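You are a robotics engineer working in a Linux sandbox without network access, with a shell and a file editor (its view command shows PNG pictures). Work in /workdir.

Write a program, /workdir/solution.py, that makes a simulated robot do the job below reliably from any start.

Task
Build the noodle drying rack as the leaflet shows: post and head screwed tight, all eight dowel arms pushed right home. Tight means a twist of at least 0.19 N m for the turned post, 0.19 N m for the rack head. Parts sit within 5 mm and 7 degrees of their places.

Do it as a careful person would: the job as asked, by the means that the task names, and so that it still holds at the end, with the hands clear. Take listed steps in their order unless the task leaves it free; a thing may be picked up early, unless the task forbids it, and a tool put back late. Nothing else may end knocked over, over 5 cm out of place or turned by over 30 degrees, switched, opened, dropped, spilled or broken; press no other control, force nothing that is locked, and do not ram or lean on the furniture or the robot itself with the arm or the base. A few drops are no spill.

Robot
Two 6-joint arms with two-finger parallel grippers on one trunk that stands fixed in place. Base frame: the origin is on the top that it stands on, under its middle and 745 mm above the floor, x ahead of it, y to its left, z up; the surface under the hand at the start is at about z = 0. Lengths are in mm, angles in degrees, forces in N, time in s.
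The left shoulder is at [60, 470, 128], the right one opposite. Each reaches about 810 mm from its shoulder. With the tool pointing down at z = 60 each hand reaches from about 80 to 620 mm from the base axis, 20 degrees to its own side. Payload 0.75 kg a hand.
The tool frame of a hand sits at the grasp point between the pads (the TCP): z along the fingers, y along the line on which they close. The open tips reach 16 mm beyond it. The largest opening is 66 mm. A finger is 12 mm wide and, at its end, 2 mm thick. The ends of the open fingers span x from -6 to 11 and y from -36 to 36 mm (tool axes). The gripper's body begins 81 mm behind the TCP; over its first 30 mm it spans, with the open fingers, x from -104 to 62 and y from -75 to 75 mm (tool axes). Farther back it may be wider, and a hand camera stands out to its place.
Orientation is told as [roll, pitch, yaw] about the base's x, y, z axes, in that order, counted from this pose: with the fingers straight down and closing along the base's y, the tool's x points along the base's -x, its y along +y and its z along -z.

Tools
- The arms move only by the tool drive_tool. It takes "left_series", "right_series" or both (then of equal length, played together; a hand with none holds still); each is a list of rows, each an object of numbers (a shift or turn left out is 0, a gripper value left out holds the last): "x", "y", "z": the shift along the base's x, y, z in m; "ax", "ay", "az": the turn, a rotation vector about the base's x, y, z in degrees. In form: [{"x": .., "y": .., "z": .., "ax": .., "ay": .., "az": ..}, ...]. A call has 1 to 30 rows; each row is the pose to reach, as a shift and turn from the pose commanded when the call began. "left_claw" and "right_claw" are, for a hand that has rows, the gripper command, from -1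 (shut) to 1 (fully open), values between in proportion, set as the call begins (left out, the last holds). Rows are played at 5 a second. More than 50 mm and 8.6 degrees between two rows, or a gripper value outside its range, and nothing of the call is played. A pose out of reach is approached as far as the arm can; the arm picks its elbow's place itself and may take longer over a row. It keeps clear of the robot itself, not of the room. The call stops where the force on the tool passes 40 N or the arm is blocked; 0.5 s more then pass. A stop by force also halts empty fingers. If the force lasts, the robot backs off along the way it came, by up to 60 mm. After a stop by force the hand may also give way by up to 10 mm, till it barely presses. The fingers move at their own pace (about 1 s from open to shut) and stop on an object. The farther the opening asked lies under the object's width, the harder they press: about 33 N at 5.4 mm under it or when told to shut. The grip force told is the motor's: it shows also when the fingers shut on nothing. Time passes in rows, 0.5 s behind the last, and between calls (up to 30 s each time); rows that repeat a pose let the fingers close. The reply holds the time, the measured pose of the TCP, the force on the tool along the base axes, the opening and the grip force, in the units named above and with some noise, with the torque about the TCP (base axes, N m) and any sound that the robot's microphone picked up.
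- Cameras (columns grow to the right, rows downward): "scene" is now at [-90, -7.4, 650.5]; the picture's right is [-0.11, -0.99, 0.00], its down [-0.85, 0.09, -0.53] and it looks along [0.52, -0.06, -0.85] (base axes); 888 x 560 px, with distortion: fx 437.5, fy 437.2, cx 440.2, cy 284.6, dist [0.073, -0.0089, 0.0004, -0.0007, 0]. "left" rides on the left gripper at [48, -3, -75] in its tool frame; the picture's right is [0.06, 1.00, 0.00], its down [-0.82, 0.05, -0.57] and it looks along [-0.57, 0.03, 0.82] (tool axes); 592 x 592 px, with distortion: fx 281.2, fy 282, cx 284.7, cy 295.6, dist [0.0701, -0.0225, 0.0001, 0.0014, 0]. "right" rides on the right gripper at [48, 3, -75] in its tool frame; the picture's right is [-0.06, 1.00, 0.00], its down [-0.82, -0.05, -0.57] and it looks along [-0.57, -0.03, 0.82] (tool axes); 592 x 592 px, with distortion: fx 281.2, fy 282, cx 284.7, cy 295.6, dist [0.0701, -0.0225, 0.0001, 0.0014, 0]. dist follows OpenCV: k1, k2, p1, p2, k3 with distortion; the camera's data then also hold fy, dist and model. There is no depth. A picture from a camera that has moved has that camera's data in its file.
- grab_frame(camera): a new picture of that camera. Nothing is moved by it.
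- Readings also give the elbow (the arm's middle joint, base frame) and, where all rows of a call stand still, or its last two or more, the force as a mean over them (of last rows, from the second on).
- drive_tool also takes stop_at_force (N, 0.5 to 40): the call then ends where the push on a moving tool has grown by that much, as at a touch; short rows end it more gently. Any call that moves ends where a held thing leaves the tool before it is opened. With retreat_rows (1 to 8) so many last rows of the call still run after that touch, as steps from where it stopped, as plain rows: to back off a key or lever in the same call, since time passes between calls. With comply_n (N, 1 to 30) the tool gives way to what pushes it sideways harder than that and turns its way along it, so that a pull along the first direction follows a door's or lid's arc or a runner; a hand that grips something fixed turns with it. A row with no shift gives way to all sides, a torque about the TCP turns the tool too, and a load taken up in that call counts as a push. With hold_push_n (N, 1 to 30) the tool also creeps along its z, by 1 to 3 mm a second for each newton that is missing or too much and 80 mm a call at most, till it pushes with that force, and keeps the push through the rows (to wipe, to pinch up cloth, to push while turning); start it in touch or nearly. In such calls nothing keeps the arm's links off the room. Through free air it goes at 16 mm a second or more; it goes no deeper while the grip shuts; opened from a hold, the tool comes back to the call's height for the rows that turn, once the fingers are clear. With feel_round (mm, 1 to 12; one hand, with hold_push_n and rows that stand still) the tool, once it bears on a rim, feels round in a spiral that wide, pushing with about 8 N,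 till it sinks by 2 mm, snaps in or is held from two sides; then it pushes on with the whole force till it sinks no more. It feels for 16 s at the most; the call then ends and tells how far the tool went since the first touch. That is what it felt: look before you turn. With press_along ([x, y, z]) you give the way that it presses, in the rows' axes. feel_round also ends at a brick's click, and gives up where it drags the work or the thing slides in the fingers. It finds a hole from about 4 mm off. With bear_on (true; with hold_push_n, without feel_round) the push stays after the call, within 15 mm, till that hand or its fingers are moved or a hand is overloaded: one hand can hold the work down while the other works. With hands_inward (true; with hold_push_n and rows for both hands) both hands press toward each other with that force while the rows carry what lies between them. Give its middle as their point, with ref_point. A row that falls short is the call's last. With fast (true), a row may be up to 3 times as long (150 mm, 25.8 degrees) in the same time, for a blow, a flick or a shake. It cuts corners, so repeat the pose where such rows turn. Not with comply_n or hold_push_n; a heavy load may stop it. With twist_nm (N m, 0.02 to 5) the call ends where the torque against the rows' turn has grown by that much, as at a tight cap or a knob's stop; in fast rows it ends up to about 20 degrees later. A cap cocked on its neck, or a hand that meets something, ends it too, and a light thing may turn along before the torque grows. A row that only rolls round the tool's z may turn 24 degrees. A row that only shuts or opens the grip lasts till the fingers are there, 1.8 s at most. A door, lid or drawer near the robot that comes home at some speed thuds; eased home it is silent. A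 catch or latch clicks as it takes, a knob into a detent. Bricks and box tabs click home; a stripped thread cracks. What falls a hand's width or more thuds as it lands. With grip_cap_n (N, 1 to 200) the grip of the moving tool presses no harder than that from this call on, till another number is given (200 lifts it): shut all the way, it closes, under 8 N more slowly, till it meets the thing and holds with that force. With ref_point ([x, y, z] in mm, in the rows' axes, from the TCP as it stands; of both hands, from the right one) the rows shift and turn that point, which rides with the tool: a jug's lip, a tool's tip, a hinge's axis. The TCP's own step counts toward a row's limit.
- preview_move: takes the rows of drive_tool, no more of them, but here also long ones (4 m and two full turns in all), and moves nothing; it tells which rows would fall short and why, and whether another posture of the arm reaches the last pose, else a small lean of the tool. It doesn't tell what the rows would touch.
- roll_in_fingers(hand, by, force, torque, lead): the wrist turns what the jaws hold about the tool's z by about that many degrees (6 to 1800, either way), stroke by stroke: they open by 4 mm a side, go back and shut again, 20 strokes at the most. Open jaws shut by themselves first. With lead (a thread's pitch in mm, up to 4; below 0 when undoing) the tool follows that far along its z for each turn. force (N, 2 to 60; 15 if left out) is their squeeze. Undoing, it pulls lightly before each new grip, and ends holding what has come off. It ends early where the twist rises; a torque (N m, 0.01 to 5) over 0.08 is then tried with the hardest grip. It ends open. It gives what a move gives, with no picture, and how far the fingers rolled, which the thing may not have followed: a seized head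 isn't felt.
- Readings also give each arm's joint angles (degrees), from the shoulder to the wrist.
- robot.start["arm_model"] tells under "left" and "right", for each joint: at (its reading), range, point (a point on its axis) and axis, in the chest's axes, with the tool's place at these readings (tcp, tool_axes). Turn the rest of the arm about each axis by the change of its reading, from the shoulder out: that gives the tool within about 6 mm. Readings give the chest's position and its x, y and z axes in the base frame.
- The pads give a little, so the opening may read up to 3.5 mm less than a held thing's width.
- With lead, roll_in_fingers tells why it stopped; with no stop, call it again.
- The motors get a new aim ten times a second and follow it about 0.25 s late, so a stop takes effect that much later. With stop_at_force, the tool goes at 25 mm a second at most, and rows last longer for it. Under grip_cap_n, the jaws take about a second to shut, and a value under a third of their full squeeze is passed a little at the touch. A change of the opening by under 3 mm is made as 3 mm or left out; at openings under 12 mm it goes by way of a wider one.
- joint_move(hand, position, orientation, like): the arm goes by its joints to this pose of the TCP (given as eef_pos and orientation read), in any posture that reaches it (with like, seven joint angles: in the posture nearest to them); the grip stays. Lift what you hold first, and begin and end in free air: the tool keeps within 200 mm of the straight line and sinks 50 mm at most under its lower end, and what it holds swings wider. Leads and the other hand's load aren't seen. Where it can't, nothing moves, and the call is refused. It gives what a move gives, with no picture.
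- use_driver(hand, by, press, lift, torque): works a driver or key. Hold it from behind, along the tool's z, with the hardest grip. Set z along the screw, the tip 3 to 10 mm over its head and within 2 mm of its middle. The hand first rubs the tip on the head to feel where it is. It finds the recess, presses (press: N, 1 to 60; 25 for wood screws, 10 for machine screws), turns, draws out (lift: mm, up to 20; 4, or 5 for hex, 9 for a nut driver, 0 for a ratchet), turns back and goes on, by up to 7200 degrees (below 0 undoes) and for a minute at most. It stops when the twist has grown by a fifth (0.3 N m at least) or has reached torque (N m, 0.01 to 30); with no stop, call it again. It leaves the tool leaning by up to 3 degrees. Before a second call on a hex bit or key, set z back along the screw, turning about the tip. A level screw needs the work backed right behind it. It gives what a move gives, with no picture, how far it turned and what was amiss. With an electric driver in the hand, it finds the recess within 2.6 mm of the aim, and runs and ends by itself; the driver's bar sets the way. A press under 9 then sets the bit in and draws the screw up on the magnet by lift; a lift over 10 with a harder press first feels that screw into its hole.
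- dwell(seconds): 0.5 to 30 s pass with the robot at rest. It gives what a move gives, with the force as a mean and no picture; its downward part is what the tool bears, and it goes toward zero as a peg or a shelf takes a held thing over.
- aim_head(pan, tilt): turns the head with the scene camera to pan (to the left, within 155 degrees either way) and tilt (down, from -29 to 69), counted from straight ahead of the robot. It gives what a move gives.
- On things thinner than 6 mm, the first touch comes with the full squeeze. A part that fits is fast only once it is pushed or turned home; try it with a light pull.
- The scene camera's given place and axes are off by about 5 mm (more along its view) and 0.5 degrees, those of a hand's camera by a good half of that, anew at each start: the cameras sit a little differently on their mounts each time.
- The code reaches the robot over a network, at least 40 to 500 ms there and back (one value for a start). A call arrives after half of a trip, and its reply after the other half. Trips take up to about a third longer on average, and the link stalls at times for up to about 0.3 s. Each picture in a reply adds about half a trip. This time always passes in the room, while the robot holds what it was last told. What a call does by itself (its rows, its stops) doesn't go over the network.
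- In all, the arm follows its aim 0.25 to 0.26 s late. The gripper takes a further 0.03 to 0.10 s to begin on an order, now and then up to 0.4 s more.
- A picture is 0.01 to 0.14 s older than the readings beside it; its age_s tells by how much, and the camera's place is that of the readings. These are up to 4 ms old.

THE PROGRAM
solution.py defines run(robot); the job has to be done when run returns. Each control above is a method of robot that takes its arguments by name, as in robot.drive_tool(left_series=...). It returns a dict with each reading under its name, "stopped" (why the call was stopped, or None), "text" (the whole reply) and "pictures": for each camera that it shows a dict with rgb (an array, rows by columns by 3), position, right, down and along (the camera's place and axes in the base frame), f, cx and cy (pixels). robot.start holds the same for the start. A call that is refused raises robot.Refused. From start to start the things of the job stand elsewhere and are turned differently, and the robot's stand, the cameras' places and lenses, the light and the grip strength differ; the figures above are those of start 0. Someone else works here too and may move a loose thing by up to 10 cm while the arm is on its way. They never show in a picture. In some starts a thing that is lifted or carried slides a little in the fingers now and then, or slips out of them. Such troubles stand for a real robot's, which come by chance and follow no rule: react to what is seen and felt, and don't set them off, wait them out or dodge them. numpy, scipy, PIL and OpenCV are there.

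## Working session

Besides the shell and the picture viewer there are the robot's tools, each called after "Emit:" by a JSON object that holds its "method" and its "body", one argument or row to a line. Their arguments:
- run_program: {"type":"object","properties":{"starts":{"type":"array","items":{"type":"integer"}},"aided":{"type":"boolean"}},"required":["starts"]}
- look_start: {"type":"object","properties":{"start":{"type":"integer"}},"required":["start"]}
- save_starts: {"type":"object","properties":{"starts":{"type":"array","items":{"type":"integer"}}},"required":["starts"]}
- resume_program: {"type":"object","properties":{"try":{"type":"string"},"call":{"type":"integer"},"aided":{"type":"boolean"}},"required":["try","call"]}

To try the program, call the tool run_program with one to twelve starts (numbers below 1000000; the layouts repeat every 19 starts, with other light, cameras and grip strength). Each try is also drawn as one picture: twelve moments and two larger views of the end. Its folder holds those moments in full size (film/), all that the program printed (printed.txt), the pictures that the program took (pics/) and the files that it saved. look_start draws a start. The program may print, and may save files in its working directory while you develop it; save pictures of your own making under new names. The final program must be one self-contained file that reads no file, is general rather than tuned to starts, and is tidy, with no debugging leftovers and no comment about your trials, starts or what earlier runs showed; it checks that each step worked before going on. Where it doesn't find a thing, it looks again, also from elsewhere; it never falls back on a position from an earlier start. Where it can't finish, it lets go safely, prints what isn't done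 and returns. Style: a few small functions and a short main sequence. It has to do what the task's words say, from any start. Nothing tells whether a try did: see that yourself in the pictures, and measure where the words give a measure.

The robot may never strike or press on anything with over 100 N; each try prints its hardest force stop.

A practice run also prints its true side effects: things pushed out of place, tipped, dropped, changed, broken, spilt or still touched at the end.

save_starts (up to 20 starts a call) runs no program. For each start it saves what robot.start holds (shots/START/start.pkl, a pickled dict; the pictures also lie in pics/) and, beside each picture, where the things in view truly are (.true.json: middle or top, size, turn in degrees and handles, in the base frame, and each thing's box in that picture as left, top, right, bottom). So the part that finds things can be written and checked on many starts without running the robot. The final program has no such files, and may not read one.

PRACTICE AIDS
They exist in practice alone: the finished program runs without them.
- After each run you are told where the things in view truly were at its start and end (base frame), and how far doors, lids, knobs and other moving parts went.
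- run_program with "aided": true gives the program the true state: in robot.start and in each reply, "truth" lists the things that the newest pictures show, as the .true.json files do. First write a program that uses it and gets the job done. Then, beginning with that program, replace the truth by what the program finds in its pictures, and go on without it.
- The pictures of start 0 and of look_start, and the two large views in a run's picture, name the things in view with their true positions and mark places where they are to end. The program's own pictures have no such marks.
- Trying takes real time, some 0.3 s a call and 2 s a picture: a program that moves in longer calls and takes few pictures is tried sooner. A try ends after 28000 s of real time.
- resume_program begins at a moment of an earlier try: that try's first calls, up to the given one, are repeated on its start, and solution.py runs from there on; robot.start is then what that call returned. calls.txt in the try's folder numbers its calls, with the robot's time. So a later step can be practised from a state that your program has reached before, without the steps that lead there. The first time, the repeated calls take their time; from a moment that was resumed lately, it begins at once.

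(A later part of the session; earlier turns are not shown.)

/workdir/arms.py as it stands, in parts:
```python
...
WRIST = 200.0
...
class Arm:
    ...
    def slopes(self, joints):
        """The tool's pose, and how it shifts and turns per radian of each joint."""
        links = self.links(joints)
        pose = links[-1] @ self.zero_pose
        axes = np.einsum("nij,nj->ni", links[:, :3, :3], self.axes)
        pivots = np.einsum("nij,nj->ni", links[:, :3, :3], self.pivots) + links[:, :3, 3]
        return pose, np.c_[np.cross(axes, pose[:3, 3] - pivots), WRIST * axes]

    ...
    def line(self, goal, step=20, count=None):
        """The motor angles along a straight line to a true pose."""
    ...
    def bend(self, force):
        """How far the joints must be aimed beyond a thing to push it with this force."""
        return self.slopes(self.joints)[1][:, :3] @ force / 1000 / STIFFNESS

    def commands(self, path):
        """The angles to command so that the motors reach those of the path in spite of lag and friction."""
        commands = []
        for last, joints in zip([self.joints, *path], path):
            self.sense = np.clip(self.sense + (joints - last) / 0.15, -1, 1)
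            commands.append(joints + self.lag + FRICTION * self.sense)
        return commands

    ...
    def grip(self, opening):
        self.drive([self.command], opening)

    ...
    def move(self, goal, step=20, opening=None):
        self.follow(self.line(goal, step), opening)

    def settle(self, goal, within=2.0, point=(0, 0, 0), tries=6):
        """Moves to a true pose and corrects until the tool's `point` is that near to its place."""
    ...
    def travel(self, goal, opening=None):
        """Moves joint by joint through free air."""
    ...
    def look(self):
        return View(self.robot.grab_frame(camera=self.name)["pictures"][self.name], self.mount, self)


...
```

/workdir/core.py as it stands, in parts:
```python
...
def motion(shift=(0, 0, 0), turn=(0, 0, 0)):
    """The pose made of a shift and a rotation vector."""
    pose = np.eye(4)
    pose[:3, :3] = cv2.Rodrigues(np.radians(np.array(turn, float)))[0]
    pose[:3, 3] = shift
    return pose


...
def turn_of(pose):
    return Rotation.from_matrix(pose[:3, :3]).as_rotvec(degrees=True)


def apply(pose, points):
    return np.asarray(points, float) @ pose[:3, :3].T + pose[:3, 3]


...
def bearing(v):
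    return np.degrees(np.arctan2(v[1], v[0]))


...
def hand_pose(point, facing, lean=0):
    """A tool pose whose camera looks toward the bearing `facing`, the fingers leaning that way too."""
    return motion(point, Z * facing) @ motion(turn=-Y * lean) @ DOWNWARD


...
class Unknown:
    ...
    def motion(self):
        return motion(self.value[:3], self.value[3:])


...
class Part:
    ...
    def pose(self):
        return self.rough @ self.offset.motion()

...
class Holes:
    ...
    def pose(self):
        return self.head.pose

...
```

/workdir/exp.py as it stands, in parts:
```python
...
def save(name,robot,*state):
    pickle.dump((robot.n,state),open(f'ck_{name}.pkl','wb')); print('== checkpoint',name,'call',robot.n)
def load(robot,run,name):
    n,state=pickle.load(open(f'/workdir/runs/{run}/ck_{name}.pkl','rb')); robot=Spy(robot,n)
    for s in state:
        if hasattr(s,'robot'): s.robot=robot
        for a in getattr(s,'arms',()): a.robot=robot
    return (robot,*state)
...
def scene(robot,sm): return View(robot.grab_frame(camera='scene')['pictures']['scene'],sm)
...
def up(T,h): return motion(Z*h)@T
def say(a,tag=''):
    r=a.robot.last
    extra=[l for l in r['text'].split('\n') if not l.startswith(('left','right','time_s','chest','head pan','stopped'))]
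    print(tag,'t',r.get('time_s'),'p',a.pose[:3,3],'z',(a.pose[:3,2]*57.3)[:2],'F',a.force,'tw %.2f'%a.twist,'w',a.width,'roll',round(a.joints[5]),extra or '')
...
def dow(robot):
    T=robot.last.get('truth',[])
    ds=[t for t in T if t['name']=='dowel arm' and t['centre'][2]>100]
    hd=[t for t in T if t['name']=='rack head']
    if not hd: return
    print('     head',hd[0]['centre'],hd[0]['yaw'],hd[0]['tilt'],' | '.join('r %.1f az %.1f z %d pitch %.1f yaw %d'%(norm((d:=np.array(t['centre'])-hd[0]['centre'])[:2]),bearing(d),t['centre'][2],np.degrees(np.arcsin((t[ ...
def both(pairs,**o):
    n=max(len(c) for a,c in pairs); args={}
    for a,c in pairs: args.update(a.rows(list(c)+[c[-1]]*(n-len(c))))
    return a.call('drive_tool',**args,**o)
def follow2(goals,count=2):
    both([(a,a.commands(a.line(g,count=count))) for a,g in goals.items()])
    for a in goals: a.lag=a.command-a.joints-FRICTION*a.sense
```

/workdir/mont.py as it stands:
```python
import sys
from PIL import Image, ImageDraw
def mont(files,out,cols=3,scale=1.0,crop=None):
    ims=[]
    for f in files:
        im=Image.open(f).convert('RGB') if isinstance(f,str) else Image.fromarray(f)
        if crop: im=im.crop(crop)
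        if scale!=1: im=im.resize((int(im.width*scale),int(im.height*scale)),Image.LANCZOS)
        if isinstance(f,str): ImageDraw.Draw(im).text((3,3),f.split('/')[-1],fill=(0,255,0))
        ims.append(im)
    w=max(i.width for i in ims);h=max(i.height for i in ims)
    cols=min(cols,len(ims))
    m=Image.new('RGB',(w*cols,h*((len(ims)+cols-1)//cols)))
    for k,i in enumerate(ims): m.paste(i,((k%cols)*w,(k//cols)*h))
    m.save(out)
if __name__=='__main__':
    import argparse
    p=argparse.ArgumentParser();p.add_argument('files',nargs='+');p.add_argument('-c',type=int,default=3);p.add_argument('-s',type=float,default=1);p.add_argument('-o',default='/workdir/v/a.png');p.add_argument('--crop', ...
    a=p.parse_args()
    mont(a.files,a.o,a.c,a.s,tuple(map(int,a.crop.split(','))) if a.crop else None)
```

```bash
cd /workdir; cat > solution.py <<'E'
import sys; sys.path.insert(0,'/workdir')
from exp import *
def run(robot):
    robot,L,R,sm,parts,hL,hR,ML,MR=load(robot,'018_start0','near')
    held={L:hL,R:hR}; M={L:ML,R:MR}; K=M
    tip=lambda a: apply(held[a],Z*150)
    at=lambda a: apply(inv(M[a])@a.pose,tip(a))
    goal=lambda a,s: M[a]@motion(Z*(s-150))@inv(held[a])
    def rep(t):
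        print(t,*[f"{a.name} tip {at(a)} F {M[a][:3,:3].T@a.force}" for a in K],[l for l in robot.last['text'].split('\n') if not l.startswith(('left','right','time_s','chest','head pan','stopped','truth'))])
        dow(robot)
    for s in(1,6,11,14,17,19,21,23,25,27,29,31,33,35):
        both([(a,a.commands(a.line(goal(a,s),count=2))) for a in K]); rep(s)
    for s in(31,27,24,21,18,15,12,9,6,3):
        both([(a,a.commands(a.line(goal(a,s),count=2))) for a in K]); rep(s)
    for a in K: a.grip(40); a.move(up(a.pose,80))
    R.travel(hand_pose([400,-470,150],0,45)); R.look(); R.travel(hand_pose([420,-500,90],0,45)); R.look()
    scene(robot,sm); R.grip(40); dow(robot)
E
```

```text
(no output)
```

Emit:
{"method": "resume_program", "body": {
  "try": "018_start0",
  "call": 263,
  "aided": true
}}

```text
start 0: the program crashed; ended at 521 s after 30 calls; force stops 0; side effects: none; picture: runs/019_start0/film.png
truly, at the start (base frame, mm): noodle rack foot middle [260.0, 13.0, 20.0], turned 165.0 degrees; dowel arm middle [190.0, 326.0, 20.0], turned 6.0 degrees; dowel arm middle [195.0, 283.0, 20.0], turned 6.0 degrees; dowel arm middle [200.0, 241.0, 20.0], turned 6.0 degrees; dowel arm middle [205.0, 196.0, 20.0], turned 6.0 degrees; dowel arm middle [168.0, -180.0, 20.0], turned 1.0 degrees; dowel arm middle [169.0, -223.0, 20.0], turned 1.0 degrees; dowel arm middle [170.0, -266.0, 20.0], turned 1.0 degrees; dowel arm middle [171.0, -309.0, 20.0], turned 1.0 degrees; turned post middle [453.0, 318.0, 23.0], turned 85.0 degrees; rack head middle [327.0, -314.0, 28.0], turned -118.0 degrees; rack leaflet middle [524.0, -404.0, 133.0], turned -90.0 degrees; dowel rest middle [170.0, -246.0, 10.0], turned -89.0 degrees; dowel rest middle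 [198.0, 261.0, 10.0], turned -84.0 degrees
truly, at the end (base frame, mm): noodle rack foot middle [221.0, 2.0, 20.0], turned -149.0 degrees; dowel arm middle [191.0, 325.0, 20.0], turned 6.0 degrees; dowel arm middle [195.0, 282.0, 20.0], turned 6.0 degrees; dowel arm middle [200.0, 239.0, 20.0], turned 6.0 degrees; dowel arm middle [188.0, 160.0, 6.0], turned -171.0 degrees; dowel arm middle [185.0, -123.0, 22.0], turned 71.0 degrees; dowel arm middle [169.0, -222.0, 20.0], turned 1.0 degrees; dowel arm middle [170.0, -265.0, 20.0], turned 1.0 degrees; dowel arm middle [171.0, -308.0, 20.0], turned 1.0 degrees; turned post middle [221.0, 2.0, 121.0], turned -153.0 degrees; rack head middle [221.0, 2.0, 229.0], turned 68.0 degrees; rack leaflet middle [524.0, -404.0, 133.0], turned -90.0 degrees; dowel rest middle [197.0, 260.0, 10.0], turned -84.0 degrees; dowel rest middle [170.0, -244.0, 10.0], turned -89.0 degrees
 0 r 97.9 az 68.4 z 217 pitch 1.3 yaw -111 | r 98.4 az -110.8 z 218 pitch 0.9 yaw 70
24 left tip [ 0.7  5.6 18.1] F [-2.4 11.1  0.8] right tip [-2.3  1.1 25.6] F [-3.4  0.8 10. ] []
     head [221.0, 0.0, 229.0] 67.0 0 r 98.1 az 69.7 z 217 pitch 0.9 yaw -110 | r 99.4 az -110.6 z 219 pitch 1.3 yaw 71
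21 left tip [ 0.   4.4 18.3] F [-1.1 11.1  2.9] right tip [-3.   1.2 22.9] F [-2.7  1.3 10.2] []
     head [220.0, 1.0, 229.0] 67.0 0 r 98.4 az 69.2 z 217 pitch 0.9 yaw -109 | r 103.1 az -109.8 z 219 pitch 1.6 yaw 71
18 left tip [-0.6  3.9 18.1] F [-0.5 11.8  5.8] right tip [-3.8  1.4 19.8] F [-2.2  0.6 10.6] []
     head [220.0, 1.0, 229.0] 68.0 0 r 98.4 az 69.2 z 218 pitch 0.5 yaw -109 | r 105.3 az -110.0 z 219 pitch 1.6 yaw 71
15 left tip [-2.4  2.  16.6] F [-1.5 11.1  5.9] right tip [-3.8  1.1 17.6] F [-4.2  0.3  9.7] []
     head [221.0, 2.0, 229.0] 68.0 0 r 98.4 az 71.0 z 218 pitch 0.9 yaw -108 | r 108.8 az -110.4 z 219 pitch 2.0 yaw 71
12 left tip [-2.5  2.2 13.4] F [-1.   9.2  5.6] right tip [-4.   1.  14.6] F [-2.4 -0.6  9.6] []
     head [221.0, 2.0, 229.0] 68.0 0 r 101.8 az 70.5 z 218 pitch 0.9 yaw -108 | r 112.0 az -110.4 z 219 pitch 2.0 yaw 71
9 left tip [-2.2  2.6 10.1] F [-1.  10.1  5.3] right tip [-4.8  1.3 11.7] F [-2.4 -0.   9. ] []
     head [221.0, 2.0, 229.0] 68.0 0 r 105.0 az 70.5 z 218 pitch 0.9 yaw -108 | r 115.2 az -110.3 z 220 pitch 2.4 yaw 71
6 left tip [-2.1  2.2  7.3] F [-1.4  9.4  5.4] right tip [-3.9  0.8  8.9] F [-3.  -0.2  9.3] []
     head [221.0, 2.0, 229.0] 68.0 0 r 107.8 az 71.1 z 218 pitch 0.9 yaw -108 | r 118.0 az -109.8 z 219 pitch 2.4 yaw 71
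3 left tip [-2.2  2.6  3.2] F [-0.8  8.5  4.1] right tip [-4.3  0.8  5.5] F [-2.5 -0.4  8.8] []
     head [221.0, 2.0, 229.0] 68.0 0 r 111.3 az 70.6 z 218 pitch 0.9 yaw -108 | r 121.5 az -110.2 z 219 pitch 2.4 yaw 71
Traceback (most recent call last):
  File "solution.py", line 17, in run
    R.travel(hand_pose([400,-470,150],0,45)); R.look(); R.travel(hand_pose([420,-500,90],0,45)); R.look()
                                                        ~~~~~~~~^^^^^^^^^^^^^^^^^^^^^^^^^^^^^^^
  File "/workdir/arms.py", line 162, in travel
    raise Trouble(f"the {self.name} hand cannot reach {goal[:3, 3].round()}")
core.Trouble: the right hand cannot reach [ 420. -500.   90.]
```

```bash
cd /workdir; cat runs/019_start0/printed.txt; python mont.py $(ls runs/019_start0/pics/*.png | tail -3) -c 3 -s 1
```

```text
1 left tip [ 0.  -0.2  1.2] F [ 1.8 -6.6 -3.3] right tip [-0.1 -0.2  1. ] F [ 3.5  0.6 -6.6] []
     head [216.0, -4.0, 229.0] 71.0 0 r 119.9 az 70.5 z 216 pitch 0.5 yaw -109 | r 117.0 az -108.4 z 217 pitch 0.1 yaw 71
6 left tip [ 0.1 -0.1  5.4] F [ 2.9 -7.4 -5.3] right tip [0.1 0.4 6.1] F [ 3.9 -0.4 -6.4] []
     head [216.0, -4.0, 229.0] 70.0 0 r 115.8 az 70.3 z 216 pitch 0.5 yaw -109 | r 112.9 az -108.6 z 217 pitch 0.1 yaw 72
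11 left tip [ 0.8 -0.1 10.2] F [ 2.1 -7.4 -4.1] right tip [-0.1  0.5 10.8] F [ 3.4 -0.1 -6.5] []
     head [216.0, -4.0, 229.0] 71.0 0 r 111.3 az 70.6 z 216 pitch 1.3 yaw -109 | r 107.5 az -108.4 z 217 pitch 0.1 yaw 72
14 left tip [ 0.4  0.4 13.3] F [ 1.8 -6.9 -4. ] right tip [-0.2  0.4 14.1] F [ 3.3  1.2 -8. ] []
     head [216.0, -4.0, 229.0] 71.0 0 r 108.2 az 70.6 z 216 pitch 1.3 yaw -109 | r 104.4 az -108.4 z 217 pitch 0.1 yaw 72
17 left tip [ 0.1  0.2 15.7] F [ 2.9 -7.8 -4.9] right tip [ 0.3  0.5 17. ] F [ 3.4 -0.3 -7.3] []
     head [216.0, -4.0, 229.0] 71.0 0 r 105.3 az 70.0 z 216 pitch 1.3 yaw -109 | r 101.2 az -108.4 z 217 pitch 0.1 yaw 72
19 left tip [-0.2  0.1 18.2] F [ 2.4 -7.2 -4.4] right tip [-0.1  0.6 18.7] F [ 3.   0.5 -6.8] []
     head [216.0, -4.0, 229.0] 71.0 0 r 103.1 az 70.2 z 217 pitch 1.3 yaw -109 | r 100.2 az -108.6 z 217 pitch 0.1 yaw 72
21 left tip [-0.3  0.2 20.2] F [ 2.  -7.  -5.8] right tip [ 0.1  0.8 20.9] F [  2.2   0.6 -10.4] []
     head [216.0, -4.0, 229.0] 71.0 0 r 100.9 az 70.3 z 217 pitch 1.3 yaw -109 | r 98.0 az -108.4 z 217 pitch 0.1 yaw 72
23 left tip [-0.1  0.1 21.8] F [ 2.8 -8.2 -5.6] right tip [ 0.8  0.5 21.8] F [  3.8  -0.2 -11.9] []
     head [217.0, -3.0, 229.0] 71.0 0 r 98.7 az 70.5 z 217 pitch 1.3 yaw -109 | r 98.4 az -109.0 z 217 pitch 0.5 yaw 71
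25 left tip [ 0.6  0.8 20.6] F [ 1.4 -7.9 -7. ] right tip [ 2.2  0.4 23. ] F [  3.3   0.4 -15.9] []
     head [217.0, -2.0, 229.0] 70.0 0 r 98.1 az 69.7 z 216 pitch 1.3 yaw -110 | r 98.4 az -109.0 z 216 pitch 1.6 yaw 71
27 left tip [ 2.4  3.2 20. ] F [  2.3 -10.7 -10.3] right tip [ 3.1  0.9 23.9] F [  5.5   0.2 -16.4] []
     head [217.0, -1.0, 229.0] 70.0 0 r 98.4 az 69.2 z 216 pitch 2.0 yaw -111 | r 98.4 az -109.0 z 216 pitch 1.6 yaw 71
29 left tip [ 3.7  5.1 18.8] F [  3.  -11.  -12.8] right tip [ 3.7  0.9 25.4] F [  3.4   0.3 -18.8] []
     head [218.0, 0.0, 229.0] 69.0 0 r 97.9 az 68.4 z 215 pitch 2.4 yaw -112 | r 97.4 az -109.2 z 215 pitch 2.0 yaw 71
31 left tip [ 4.5  7.3 17.3] F [  1.7  -8.7 -13.1] right tip [ 4.7  1.2 27.1] F [  4.3   1.  -22. ] []
     head [219.0, 2.0, 229.0] 68.0 0 r 97.7 az 67.1 z 215 pitch 2.8 yaw -112 | r 98.7 az -109.5 z 215 pitch 2.4 yaw 71
33 left tip [ 5.   9.  16.6] F [  1.2  -8.4 -16.5] right tip [ 6.6  1.6 28.5] F [  5.1   1.3 -21.9] []
     head [220.0, 3.0, 229.0] 68.0 0 r 97.7 az 67.1 z 215 pitch 2.8 yaw -113 | r 99.0 az -110.1 z 214 pitch 2.8 yaw 71
35 left tip [ 5.5 12.2 15.9] F [  1.3  -8.5 -17.4] right tip [ 7.   2.2 29.7] F [  4.1   0.6 -23.6] []
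     head [221.0, 3.0, 229.0] 67.0 0 r 98.1 az 66.6 z 215 pitch 2.8 yaw -113 | r 98.4 az -110.8 z 214 pitch 3.2 yaw 70
31 left tip [ 5.3 11.5 16.3] F [  1.5  -5.  -12.6] right tip [ 1.6  1.7 29.4] F [-3.2  0.   3.2] []
     head [221.0, 3.0, 229.0] 67.0 0 r 98.1 az 66.6 z 215 pitch 2.8 yaw -113 | r 98.4 az -110.8 z 217 pitch 0.9 yaw 70
27 left tip [ 1.9  8.1 17.8] F [-0.1  9.  -0.3] right tip [-1.4  1.2 27.5] F [-1.4  0.6  7.9] []
     head [221.0, 1.0, 229.0] 67.0 0 r 97.9 az 68.4 z 217 pitch 1.3 yaw -111 | r 98.4 az -110.8 z 218 pitch 0.9 yaw 70
24 left tip [ 0.7  5.6 18.1] F [-2.4 11.1  0.8] right tip [-2.3  1.1 25.6] F [-3.4  0.8 10. ] []
     head [221.0, 0.0, 229.0] 67.0 0 r 98.1 az 69.7 z 217 pitch 0.9 yaw -110 | r 99.4 az -110.6 z 219 pitch 1.3 yaw 71
21 left tip [ 0.   4.4 18.3] F [-1.1 11.1  2.9] right tip [-3.   1.2 22.9] F [-2.7  1.3 10.2] []
     head [220.0, 1.0, 229.0] 67.0 0 r 98.4 az 69.2 z 217 pitch 0.9 yaw -109 | r 103.1 az -109.8 z 219 pitch 1.6 yaw 71
18 left tip [-0.6  3.9 18.1] F [-0.5 11.8  5.8] right tip [-3.8  1.4 19.8] F [-2.2  0.6 10.6] []
     head [220.0, 1.0, 229.0] 68.0 0 r 98.4 az 69.2 z 218 pitch 0.5 yaw -109 | r 105.3 az -110.0 z 219 pitch 1.6 yaw 71
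15 left tip [-2.4  2.  16.6] F [-1.5 11.1  5.9] right tip [-3.8  1.1 17.6] F [-4.2  0.3  9.7] []
     head [221.0, 2.0, 229.0] 68.0 0 r 98.4 az 71.0 z 218 pitch 0.9 yaw -108 | r 108.8 az -110.4 z 219 pitch 2.0 yaw 71
12 left tip [-2.5  2.2 13.4] F [-1.   9.2  5.6] right tip [-4.   1.  14.6] F [-2.4 -0.6  9.6] []
     head [221.0, 2.0, 229.0] 68.0 0 r 101.8 az 70.5 z 218 pitch 0.9 yaw -108 | r 112.0 az -110.4 z 219 pitch 2.0 yaw 71
9 left tip [-2.2  2.6 10.1] F [-1.  10.1  5.3] right tip [-4.8  1.3 11.7] F [-2.4 -0.   9. ] []
     head [221.0, 2.0, 229.0] 68.0 0 r 105.0 az 70.5 z 218 pitch 0.9 yaw -108 | r 115.2 az -110.3 z 220 pitch 2.4 yaw 71
6 left tip [-2.1  2.2  7.3] F [-1.4  9.4  5.4] right tip [-3.9  0.8  8.9] F [-3.  -0.2  9.3] []
     head [221.0, 2.0, 229.0] 68.0 0 r 107.8 az 71.1 z 218 pitch 0.9 yaw -108 | r 118.0 az -109.8 z 219 pitch 2.4 yaw 71
3 left tip [-2.2  2.6  3.2] F [-0.8  8.5  4.1] right tip [-4.3  0.8  5.5] F [-2.5 -0.4  8.8] []
     head [221.0, 2.0, 229.0] 68.0 0 r 111.3 az 70.6 z 218 pitch 0.9 yaw -108 | r 121.5 az -110.2 z 219 pitch 2.4 yaw 71
Traceback (most recent call last):
  File "solution.py", line 17, in run
    R.travel(hand_pose([400,-470,150],0,45)); R.look(); R.travel(hand_pose([420,-500,90],0,45)); R.look()
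                                                        ~~~~~~~~^^^^^^^^^^^^^^^^^^^^^^^^^^^^^^^
  File "/workdir/arms.py", line 162, in travel
    raise Trouble(f"the {self.name} hand cannot reach {goal[:3, 3].round()}")
core.Trouble: the right hand cannot reach [ 420. -500.   90.]
```

```bash
cd /workdir; ls runs/019_start0/pics | tail -4; ls runs/018_start0/pics | tail -20 | tr '\n' ' '; python -c "
from PIL import Image
import glob
M=Image.new('RGB',(1900,1300))
f=sorted(glob.glob('runs/018_start0/pics/*scene.png'))[-1]
M.paste(Image.open(f).crop((150,90,630,320)).resize((1440,690),Image.BICUBIC),(0,0))
f=sorted(glob.glob('runs/019_start0/pics/*right.png'))[-1]
M.paste(Image.open(f).rotate(180),(0,700))
M.paste(Image.open('runs/019_start0/film/'+sorted(__import__('os').listdir('runs/019_start0/film'))[-1]).convert('RGB'),(600,700))
M.save('v/a.png')"
```

```text
308_scene.json
308_scene.png
339_right.json
339_right.png
298_right.json 298_right.png 305_left.json 305_left.png 306_right.json 306_right.png 307_scene.json 307_scene.png 315_left.json 315_left.png 316_right.json 316_right.png 317_scene.json 317_scene.png 321_left.json 321_left.png 322_right.json 322_right.png 323_scene.json 323_scene.png 
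```

View /workdir/v/a.png

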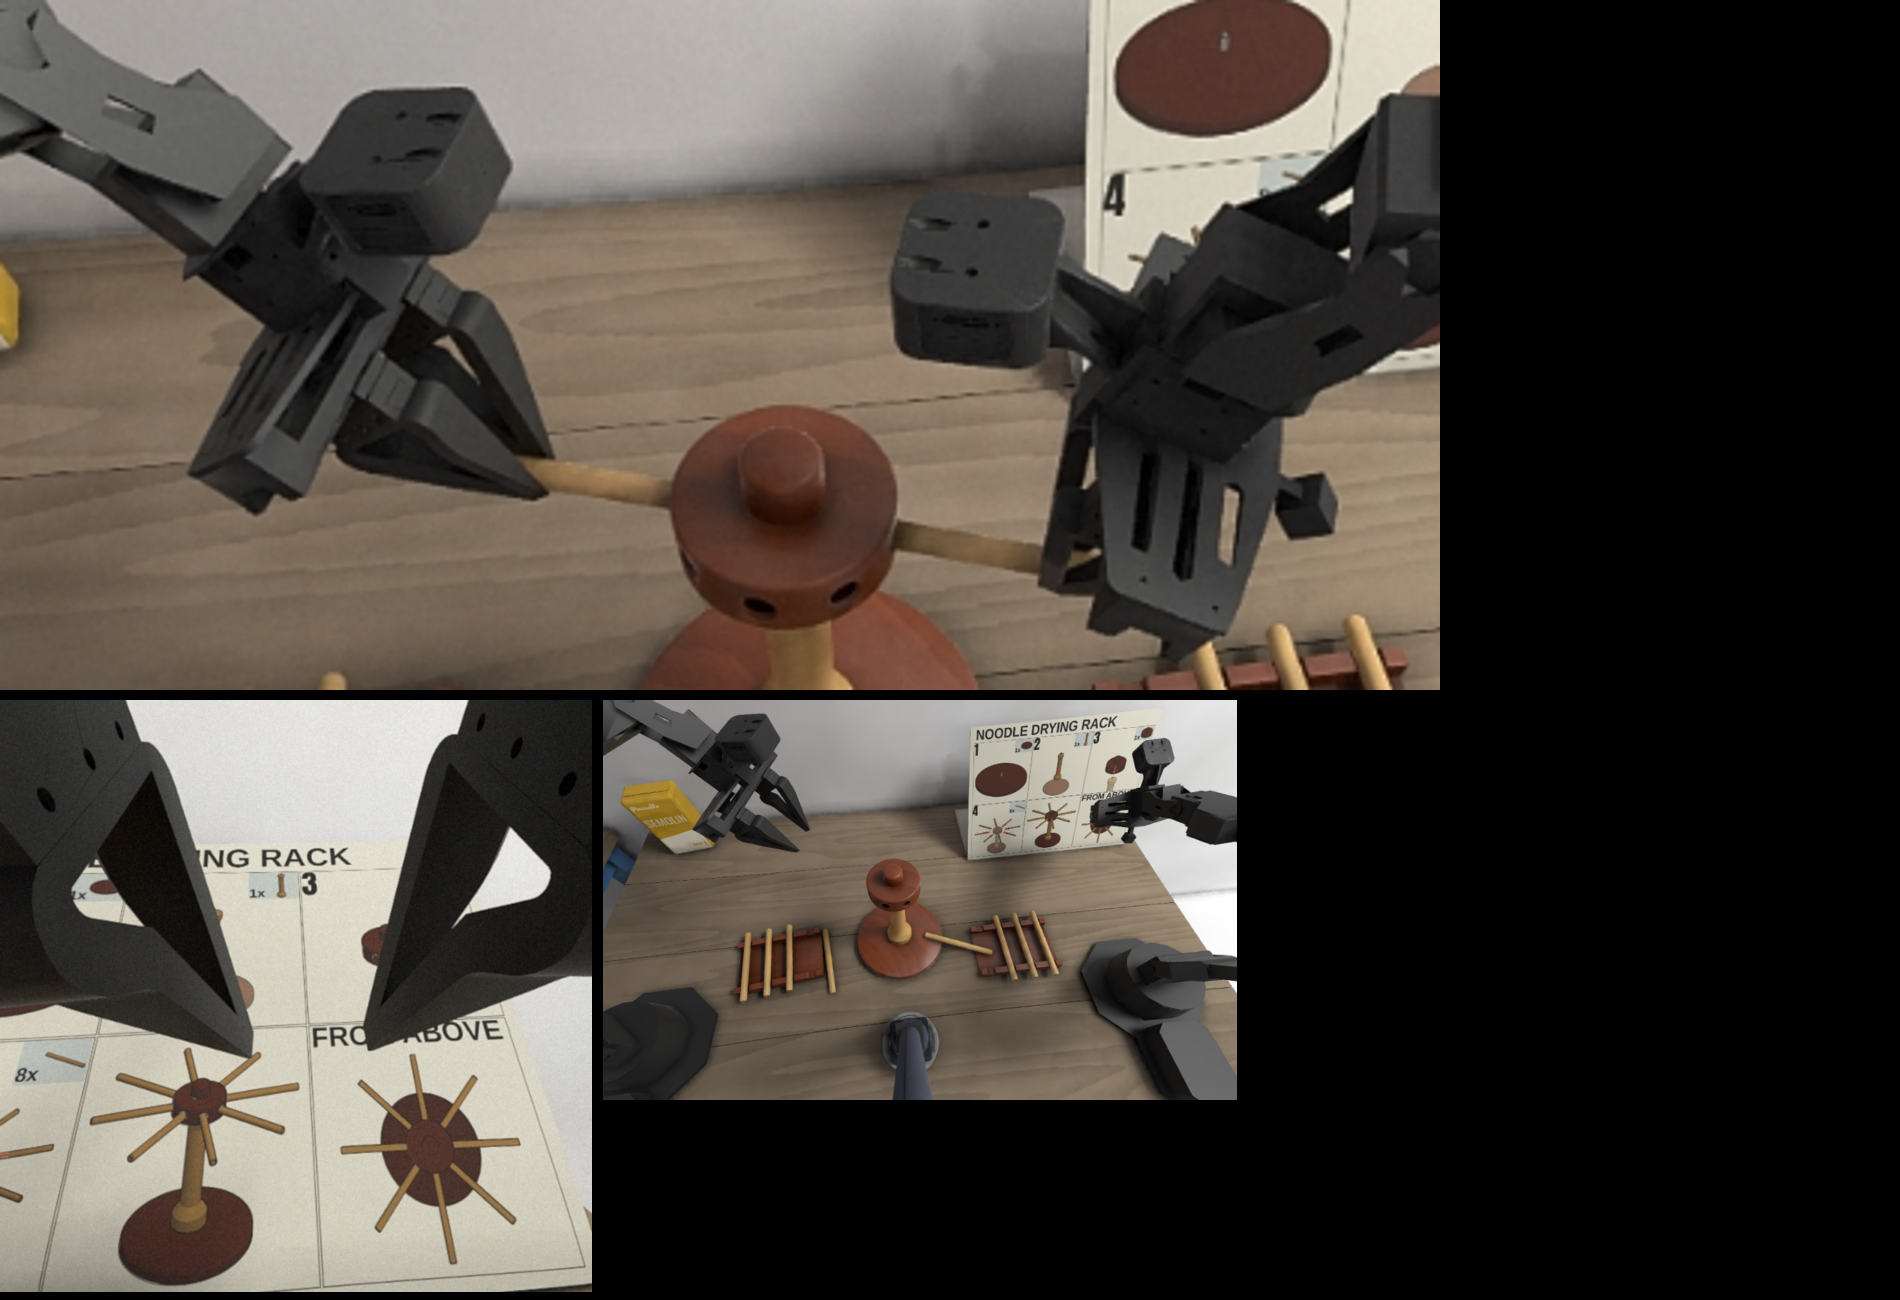

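```bash
cd /workdir; cat > solution.py <<'E'
import sys; sys.path.insert(0,'/workdir')
from exp import *
def run(robot):
    robot,L,R,sm,parts,hL,hR,ML,MR=load(robot,'018_start0','near')
    held={L:hL,R:hR}; M={L:ML,R:MR}; K=M
    tip=lambda a: apply(held[a],Z*150)
    at=lambda a: apply(inv(M[a])@a.pose,tip(a))
    goal=lambda a,s: M[a]@motion(Z*(s-150))@inv(held[a])
    log=[]
    def rep(t):
        print(t,*[f"{a.name} tip {at(a)} rot {turn_of(inv(M[a])@a.pose@held[a])} F {M[a][:3,:3].T@a.force}" for a in K],[l for l in robot.last['text'].split('\n') if not l.startswith(('left','right','time_s','chest','head pan','stopped','truth'))])
        dow(robot)
        for a in K:
            J=a.slopes(a.joints)[1]; log.append((a.side,a.command-a.joints,J[:,:3]@a.force/1000+J[:,3:]/WRIST@robot.last[a.name+'_torque']))
    for s in(3,12,21):
        both([(a,a.commands(a.line(goal(a,s),count=3))) for a in K]); rep(s)
    for a in K: a.grip(34)
    rep('open')
    for a in K: a.move(motion(-M[a][:3,2]*85)@a.pose)
    rep('back')
    for a in K:
        g=hand_pose(apply(M[a],-Z*(128+10.3)),bearing(M[a][:3,2]),16)
        held[a]=inv(g)@M[a]@motion(Z*(22-150))
        a.grip(0); a.settle(goal(a,-5),2); a.look()
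    scene(robot,sm)
    save('behind',robot,L,R,sm,parts,held[L],held[R],M[L],M[R])
    for s in(2,8,13,17):
        follow2({a:goal(a,s) for a in K}); rep(s)
    for s in(20,23):
        both([(a,a.commands(a.line(goal(a,s),count=2))) for a in K]); rep(s)
    for F in(3,6,9,12,15,18,21,24,27,15,0):
        both([(a,a.commands(a.line(goal(a,25),count=2)+a.bend(M[a][:3,2]*F))) for a in K]); rep(f'F{F}')
        if F in(9,27): L.look(); R.look(); scene(robot,sm)
        pickle.dump(log,open('log.pkl','wb'))
E
```

```text
(no output)
```

Emit:
{"method": "resume_program", "body": {
  "try": "018_start0",
  "call": 263,
  "aided": true
}}

```text
start 0: the program crashed; ended at 517 s after 33 calls; force stops 0; side effects: nr arm is still touched; nr arm is still touched; picture: runs/020_start0/film.png
truly, at the start (base frame, mm): noodle rack foot middle [260.0, 13.0, 20.0], turned 165.0 degrees; dowel arm middle [190.0, 326.0, 20.0], turned 6.0 degrees; dowel arm middle [195.0, 283.0, 20.0], turned 6.0 degrees; dowel arm middle [200.0, 241.0, 20.0], turned 6.0 degrees; dowel arm middle [205.0, 196.0, 20.0], turned 6.0 degrees; dowel arm middle [168.0, -180.0, 20.0], turned 1.0 degrees; dowel arm middle [169.0, -223.0, 20.0], turned 1.0 degrees; dowel arm middle [170.0, -266.0, 20.0], turned 1.0 degrees; dowel arm middle [171.0, -309.0, 20.0], turned 1.0 degrees; turned post middle [453.0, 318.0, 23.0], turned 85.0 degrees; rack head middle [327.0, -314.0, 28.0], turned -118.0 degrees; rack leaflet middle [524.0, -404.0, 133.0], turned -90.0 degrees; dowel rest middle [170.0, -246.0, 10.0], turned -89.0 degrees; dowel rest middle [198.0, 261.0, 10.0], turned -84.0 degrees
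truly, at the end (base frame, mm): noodle rack foot middle [216.0, -4.0, 20.0], turned -147.0 degrees; dowel arm middle [191.0, 325.0, 20.0], turned 6.0 degrees; dowel arm middle [195.0, 282.0, 20.0], turned 6.0 degrees; dowel arm middle [200.0, 239.0, 20.0], turned 6.0 degrees; dowel arm middle [249.0, 89.0, 214.0], turned -110.0 degrees; dowel arm middle [184.0, -96.0, 214.0], turned 71.0 degrees; dowel arm middle [169.0, -222.0, 20.0], turned 1.0 degrees; dowel arm middle [170.0, -265.0, 20.0], turned 1.0 degrees; dowel arm middle [171.0, -308.0, 20.0], turned 1.0 degrees; turned post middle [216.0, -4.0, 121.0], turned -151.0 degrees; rack head middle [216.0, -4.0, 229.0], turned 70.0 degrees; dowel rest middle [170.0, -244.0, 10.0], turned -89.0 degrees; dowel rest middle [197.0, 260.0, 10.0], turned -84.0 degrees; rack leaflet middle [524.0, -404.0, 133.0], turned -90.0 degrees
.7] rot [-0.7 -0.2 -0.1] F [ -1.2  -2.7 -13.1] right tip [-0.1  1.4 23.5] rot [-0.3  0.2 -0. ] F [ -2.2   1.1 -14.4] []
     head [216.0, -4.0, 229.0] 70.0 0 r 100.9 az 70.3 z 214 pitch 3.6 yaw -110 | r 97.4 az -109.2 z 214 pitch 3.2 yaw 71
F9 left tip [-2.5  3.5 23.9] rot [-0.6 -0.5 -0.2] F [ -2.2  -4.3 -19.2] right tip [-0.   1.3 23.6] rot [-0.2  0.2  0.1] F [ -3.2   0.8 -18.6] []
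     head [216.0, -4.0, 229.0] 70.0 0 r 101.2 az 69.8 z 214 pitch 3.6 yaw -110 | r 97.4 az -109.2 z 214 pitch 3.2 yaw 71
F12 left tip [-3.1  4.3 24.6] rot [-0.8 -0.6 -0.3] F [ -3.3  -0.7 -23.3] right tip [-0.4  1.2 23.6] rot [-0.1  0.1  0.1] F [ -3.5  -0.  -23.2] []
     head [216.0, -4.0, 229.0] 70.0 0 r 100.0 az 70.1 z 214 pitch 3.6 yaw -110 | r 97.4 az -109.2 z 214 pitch 3.2 yaw 71
F15 left tip [-3.9  4.7 25.1] rot [-0.9 -0.8 -0.3] F [ -6.    3.5 -26.6] right tip [-0.1  0.9 23.5] rot [-0.   0.2  0.1] F [  2.   -0.8 -32.3] []
     head [216.0, -4.0, 229.0] 70.0 0 r 99.0 az 69.9 z 214 pitch 3.6 yaw -110 | r 97.4 az -109.2 z 214 pitch 3.2 yaw 71
   ! stopped in row 2 (left hand): the arm was blocked (hand on something outside); the commanded pose is now the measured one
F18 left tip [-5.   3.7 26.8] rot [-0.8 -1.1 -0.7] F [ 0.   0.9 -0. ] right tip [ 0.2  0.8 23.3] rot [0.  0.3 0.3] F [-2.1  0.9  1.2] ['stops so far: 1']
     head [216.0, -4.0, 229.0] 70.0 0 r 98.7 az 70.5 z 214 pitch 3.2 yaw -110 | r 97.4 az -109.2 z 214 pitch 3.2 yaw 71
Traceback (most recent call last):
  File "solution.py", line 32, in run
    both([(a,a.commands(a.line(goal(a,25),count=2)+a.bend(M[a][:3,2]*F))) for a in K]); rep(f'F{F}')
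    ~~~~^^^^^^^^^^^^^^^^^^^^^^^^^^^^^^^^^^^^^^^^^^^^^^^^^^^^^^^^^^^^^^^^^^^^^^^^^^^^^^
  File "/workdir/exp.py", line 62, in both
    return a.call('drive_tool',**args,**o)
           ~~~~~~^^^^^^^^^^^^^^^^^^^^^^^^^
  File "/workdir/arms.py", line 115, in call
    reply = getattr(self.robot, control)(**arguments)
  File "/workdir/exp.py", line 9, in g
    s.n+=1; r=f(**a); s.last=r; return r
              ~^^^^^
Refused: row 1 steps farther than a row can; nothing moved
```

```bash
cd /workdir; cat runs/020_start0/printed.txt; python mont.py $(ls runs/020_start0/pics/*.png | tail -9) -c 3 -s 0.7
```

```text
3 left tip [0.1 0.3 1.5] rot [ 0.1 -0.1  0.2] F [ 0.7 -5.7 -3.2] right tip [ 0.2 -0.2  2.6] rot [0.  0.2 0. ] F [ 3.8  0.3 -6.6] []
     head [216.0, -4.0, 229.0] 71.0 0 r 119.9 az 70.5 z 216 pitch 0.1 yaw -109 | r 116.1 az -108.6 z 217 pitch 0.1 yaw 71
12 left tip [ 1.2 -0.3 11. ] rot [ 0.1 -0.1  0.2] F [ 2.6 -6.2 -4.1] right tip [ 0.2  0.7 11.3] rot [-0.1  0.2  0. ] F [ 2.9 -0.  -7.3] []
     head [216.0, -4.0, 229.0] 70.0 0 r 110.4 az 70.4 z 216 pitch 1.3 yaw -109 | r 107.5 az -108.4 z 217 pitch 0.5 yaw 72
21 left tip [-0.2  0.1 19.4] rot [-0.  -0.3  0.2] F [ 2.4 -6.7 -4.2] right tip [ 0.7  0.8 20.5] rot [-0.1  0.2  0.1] F [ 2.5 -0.6 -8.3] []
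     head [216.0, -4.0, 229.0] 70.0 0 r 101.8 az 70.5 z 217 pitch 1.3 yaw -109 | r 98.4 az -109.0 z 217 pitch 0.5 yaw 72
open left tip [-0.7  0.9 20.9] rot [ 0.  -0.4  0.1] F [ 2.1 -5.5 -2.6] right tip [ 0.5  1.  20.8] rot [-0.   0.2  0.2] F [-1.4  0.4  2.3] []
     head [216.0, -4.0, 229.0] 70.0 0 r 100.9 az 70.3 z 213 pitch 3.9 yaw -110 | r 98.4 az -109.0 z 214 pitch 3.2 yaw 71
back left tip [ -3.6   1.4 -64.6] rot [ 0.2 -0.4  0.7] F [-2.3  9.2  0.5] right tip [ -7.4   1.9 -61.7] rot [ 0.  -1.   0.3] F [-2.5  0.1  6.8] []
     head [216.0, -4.0, 229.0] 70.0 0 r 100.9 az 70.3 z 213 pitch 3.9 yaw -110 | r 98.4 az -109.0 z 214 pitch 3.2 yaw 71
  settle left 2 [-0.2 -0.3 -1.1]
  settle right 3 [-0.4 -0.3  0.9]
== checkpoint behind call 280
2 left tip [ 0.  -0.2  1.3] rot [ 0.2  0.1 -0. ] F [ 4.7 -6.6 -3.3] right tip [ 1.4 -0.9  2.8] rot [ 0.3 -0.  -0.2] F [ 3.1 -0.9 -6.8] []
     head [216.0, -4.0, 229.0] 70.0 0 r 100.9 az 70.3 z 213 pitch 3.9 yaw -110 | r 98.4 az -109.0 z 214 pitch 3.2 yaw 71
8 left tip [ 0.2 -0.7  7.7] rot [ 0.3  0.1 -0.2] F [ 3.2 -7.3 -3.8] right tip [ 0.2 -0.4  9.5] rot [-0.2  0.  -0.1] F [ 4.6  1.3 -5.6] []
     head [216.0, -4.0, 229.0] 70.0 0 r 100.9 az 70.3 z 213 pitch 3.9 yaw -110 | r 98.4 az -109.0 z 214 pitch 3.2 yaw 71
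13 left tip [ 0.7  0.7 11.7] rot [-0.1  0.1  0.2] F [ 0.1 -4.  -2.4] right tip [ 0.3 -0.6 12.9] rot [0.2 0.1 0.1] F [ 4.  -0.8 -4.8] []
     head [216.0, -4.0, 229.0] 70.0 0 r 100.9 az 70.3 z 213 pitch 3.9 yaw -110 | r 98.4 az -109.0 z 214 pitch 3.2 yaw 71
17 left tip [ 0.3 -1.5 16.8] rot [-0.1  0.1  0.1] F [ 2.3 -7.7 -3.1] right tip [ 1.2  0.9 16.3] rot [-0.1  0.3  0.3] F [ 4.4  0.4 -6.2] []
     head [216.0, -4.0, 229.0] 70.0 0 r 100.9 az 70.3 z 213 pitch 3.9 yaw -110 | r 98.4 az -109.0 z 214 pitch 3.2 yaw 71
20 left tip [-0.4  0.9 19.2] rot [-0.  -0.1  0. ] F [ 3.1 -6.7 -3.6] right tip [-1.8  1.4 20.3] rot [-0.1 -0.2  0.1] F [ 3.8 -0.  -6. ] []
     head [216.0, -4.0, 229.0] 70.0 0 r 100.9 az 70.3 z 213 pitch 3.9 yaw -110 | r 98.4 az -109.0 z 214 pitch 3.2 yaw 71
23 left tip [-0.9  1.9 23.5] rot [-0.1 -0.2 -0. ] F [ 4.6 -7.5 -3.5] right tip [-1.   1.  22.5] rot [-0.2 -0.  -0.1] F [ 3.2  0.2 -8.1] []
     head [216.0, -4.0, 229.0] 70.0 0 r 100.9 az 70.3 z 214 pitch 3.6 yaw -110 | r 98.4 az -109.0 z 214 pitch 3.2 yaw 71
F3 left tip [-1.5  3.5 23.9] rot [-0.8 -0.2 -0.2] F [  3.   -7.2 -10.9] right tip [ 0.   0.9 23.4] rot [-0.2  0.2 -0.1] F [  2.    0.  -18.3] []
     head [216.0, -4.0, 229.0] 70.0 0 r 100.9 az 70.3 z 214 pitch 3.6 yaw -110 | r 97.4 az -109.2 z 214 pitch 3.2 yaw 71
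F6 left tip [-1.7  3.6 23.7] rot [-0.7 -0.2 -0.1] F [ -1.2  -2.7 -13.1] right tip [-0.1  1.4 23.5] rot [-0.3  0.2 -0. ] F [ -2.2   1.1 -14.4] []
     head [216.0, -4.0, 229.0] 70.0 0 r 100.9 az 70.3 z 214 pitch 3.6 yaw -110 | r 97.4 az -109.2 z 214 pitch 3.2 yaw 71
F9 left tip [-2.5  3.5 23.9] rot [-0.6 -0.5 -0.2] F [ -2.2  -4.3 -19.2] right tip [-0.   1.3 23.6] rot [-0.2  0.2  0.1] F [ -3.2   0.8 -18.6] []
     head [216.0, -4.0, 229.0] 70.0 0 r 101.2 az 69.8 z 214 pitch 3.6 yaw -110 | r 97.4 az -109.2 z 214 pitch 3.2 yaw 71
F12 left tip [-3.1  4.3 24.6] rot [-0.8 -0.6 -0.3] F [ -3.3  -0.7 -23.3] right tip [-0.4  1.2 23.6] rot [-0.1  0.1  0.1] F [ -3.5  -0.  -23.2] []
     head [216.0, -4.0, 229.0] 70.0 0 r 100.0 az 70.1 z 214 pitch 3.6 yaw -110 | r 97.4 az -109.2 z 214 pitch 3.2 yaw 71
F15 left tip [-3.9  4.7 25.1] rot [-0.9 -0.8 -0.3] F [ -6.    3.5 -26.6] right tip [-0.1  0.9 23.5] rot [-0.   0.2  0.1] F [  2.   -0.8 -32.3] []
     head [216.0, -4.0, 229.0] 70.0 0 r 99.0 az 69.9 z 214 pitch 3.6 yaw -110 | r 97.4 az -109.2 z 214 pitch 3.2 yaw 71
   ! stopped in row 2 (left hand): the arm was blocked (hand on something outside); the commanded pose is now the measured one
F18 left tip [-5.   3.7 26.8] rot [-0.8 -1.1 -0.7] F [ 0.   0.9 -0. ] right tip [ 0.2  0.8 23.3] rot [0.  0.3 0.3] F [-2.1  0.9  1.2] ['stops so far: 1']
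     head [216.0, -4.0, 229.0] 70.0 0 r 98.7 az 70.5 z 214 pitch 3.2 yaw -110 | r 97.4 az -109.2 z 214 pitch 3.2 yaw 71
Traceback (most recent call last):
  File "solution.py", line 32, in run
    both([(a,a.commands(a.line(goal(a,25),count=2)+a.bend(M[a][:3,2]*F))) for a in K]); rep(f'F{F}')
    ~~~~^^^^^^^^^^^^^^^^^^^^^^^^^^^^^^^^^^^^^^^^^^^^^^^^^^^^^^^^^^^^^^^^^^^^^^^^^^^^^^
  File "/workdir/exp.py", line 62, in both
    return a.call('drive_tool',**args,**o)
           ~~~~~~^^^^^^^^^^^^^^^^^^^^^^^^^
  File "/workdir/arms.py", line 115, in call
    reply = getattr(self.robot, control)(**arguments)
  File "/workdir/exp.py", line 9, in g
    s.n+=1; r=f(**a); s.last=r; return r
              ~^^^^^
Refused: row 1 steps farther than a row can; nothing moved
```

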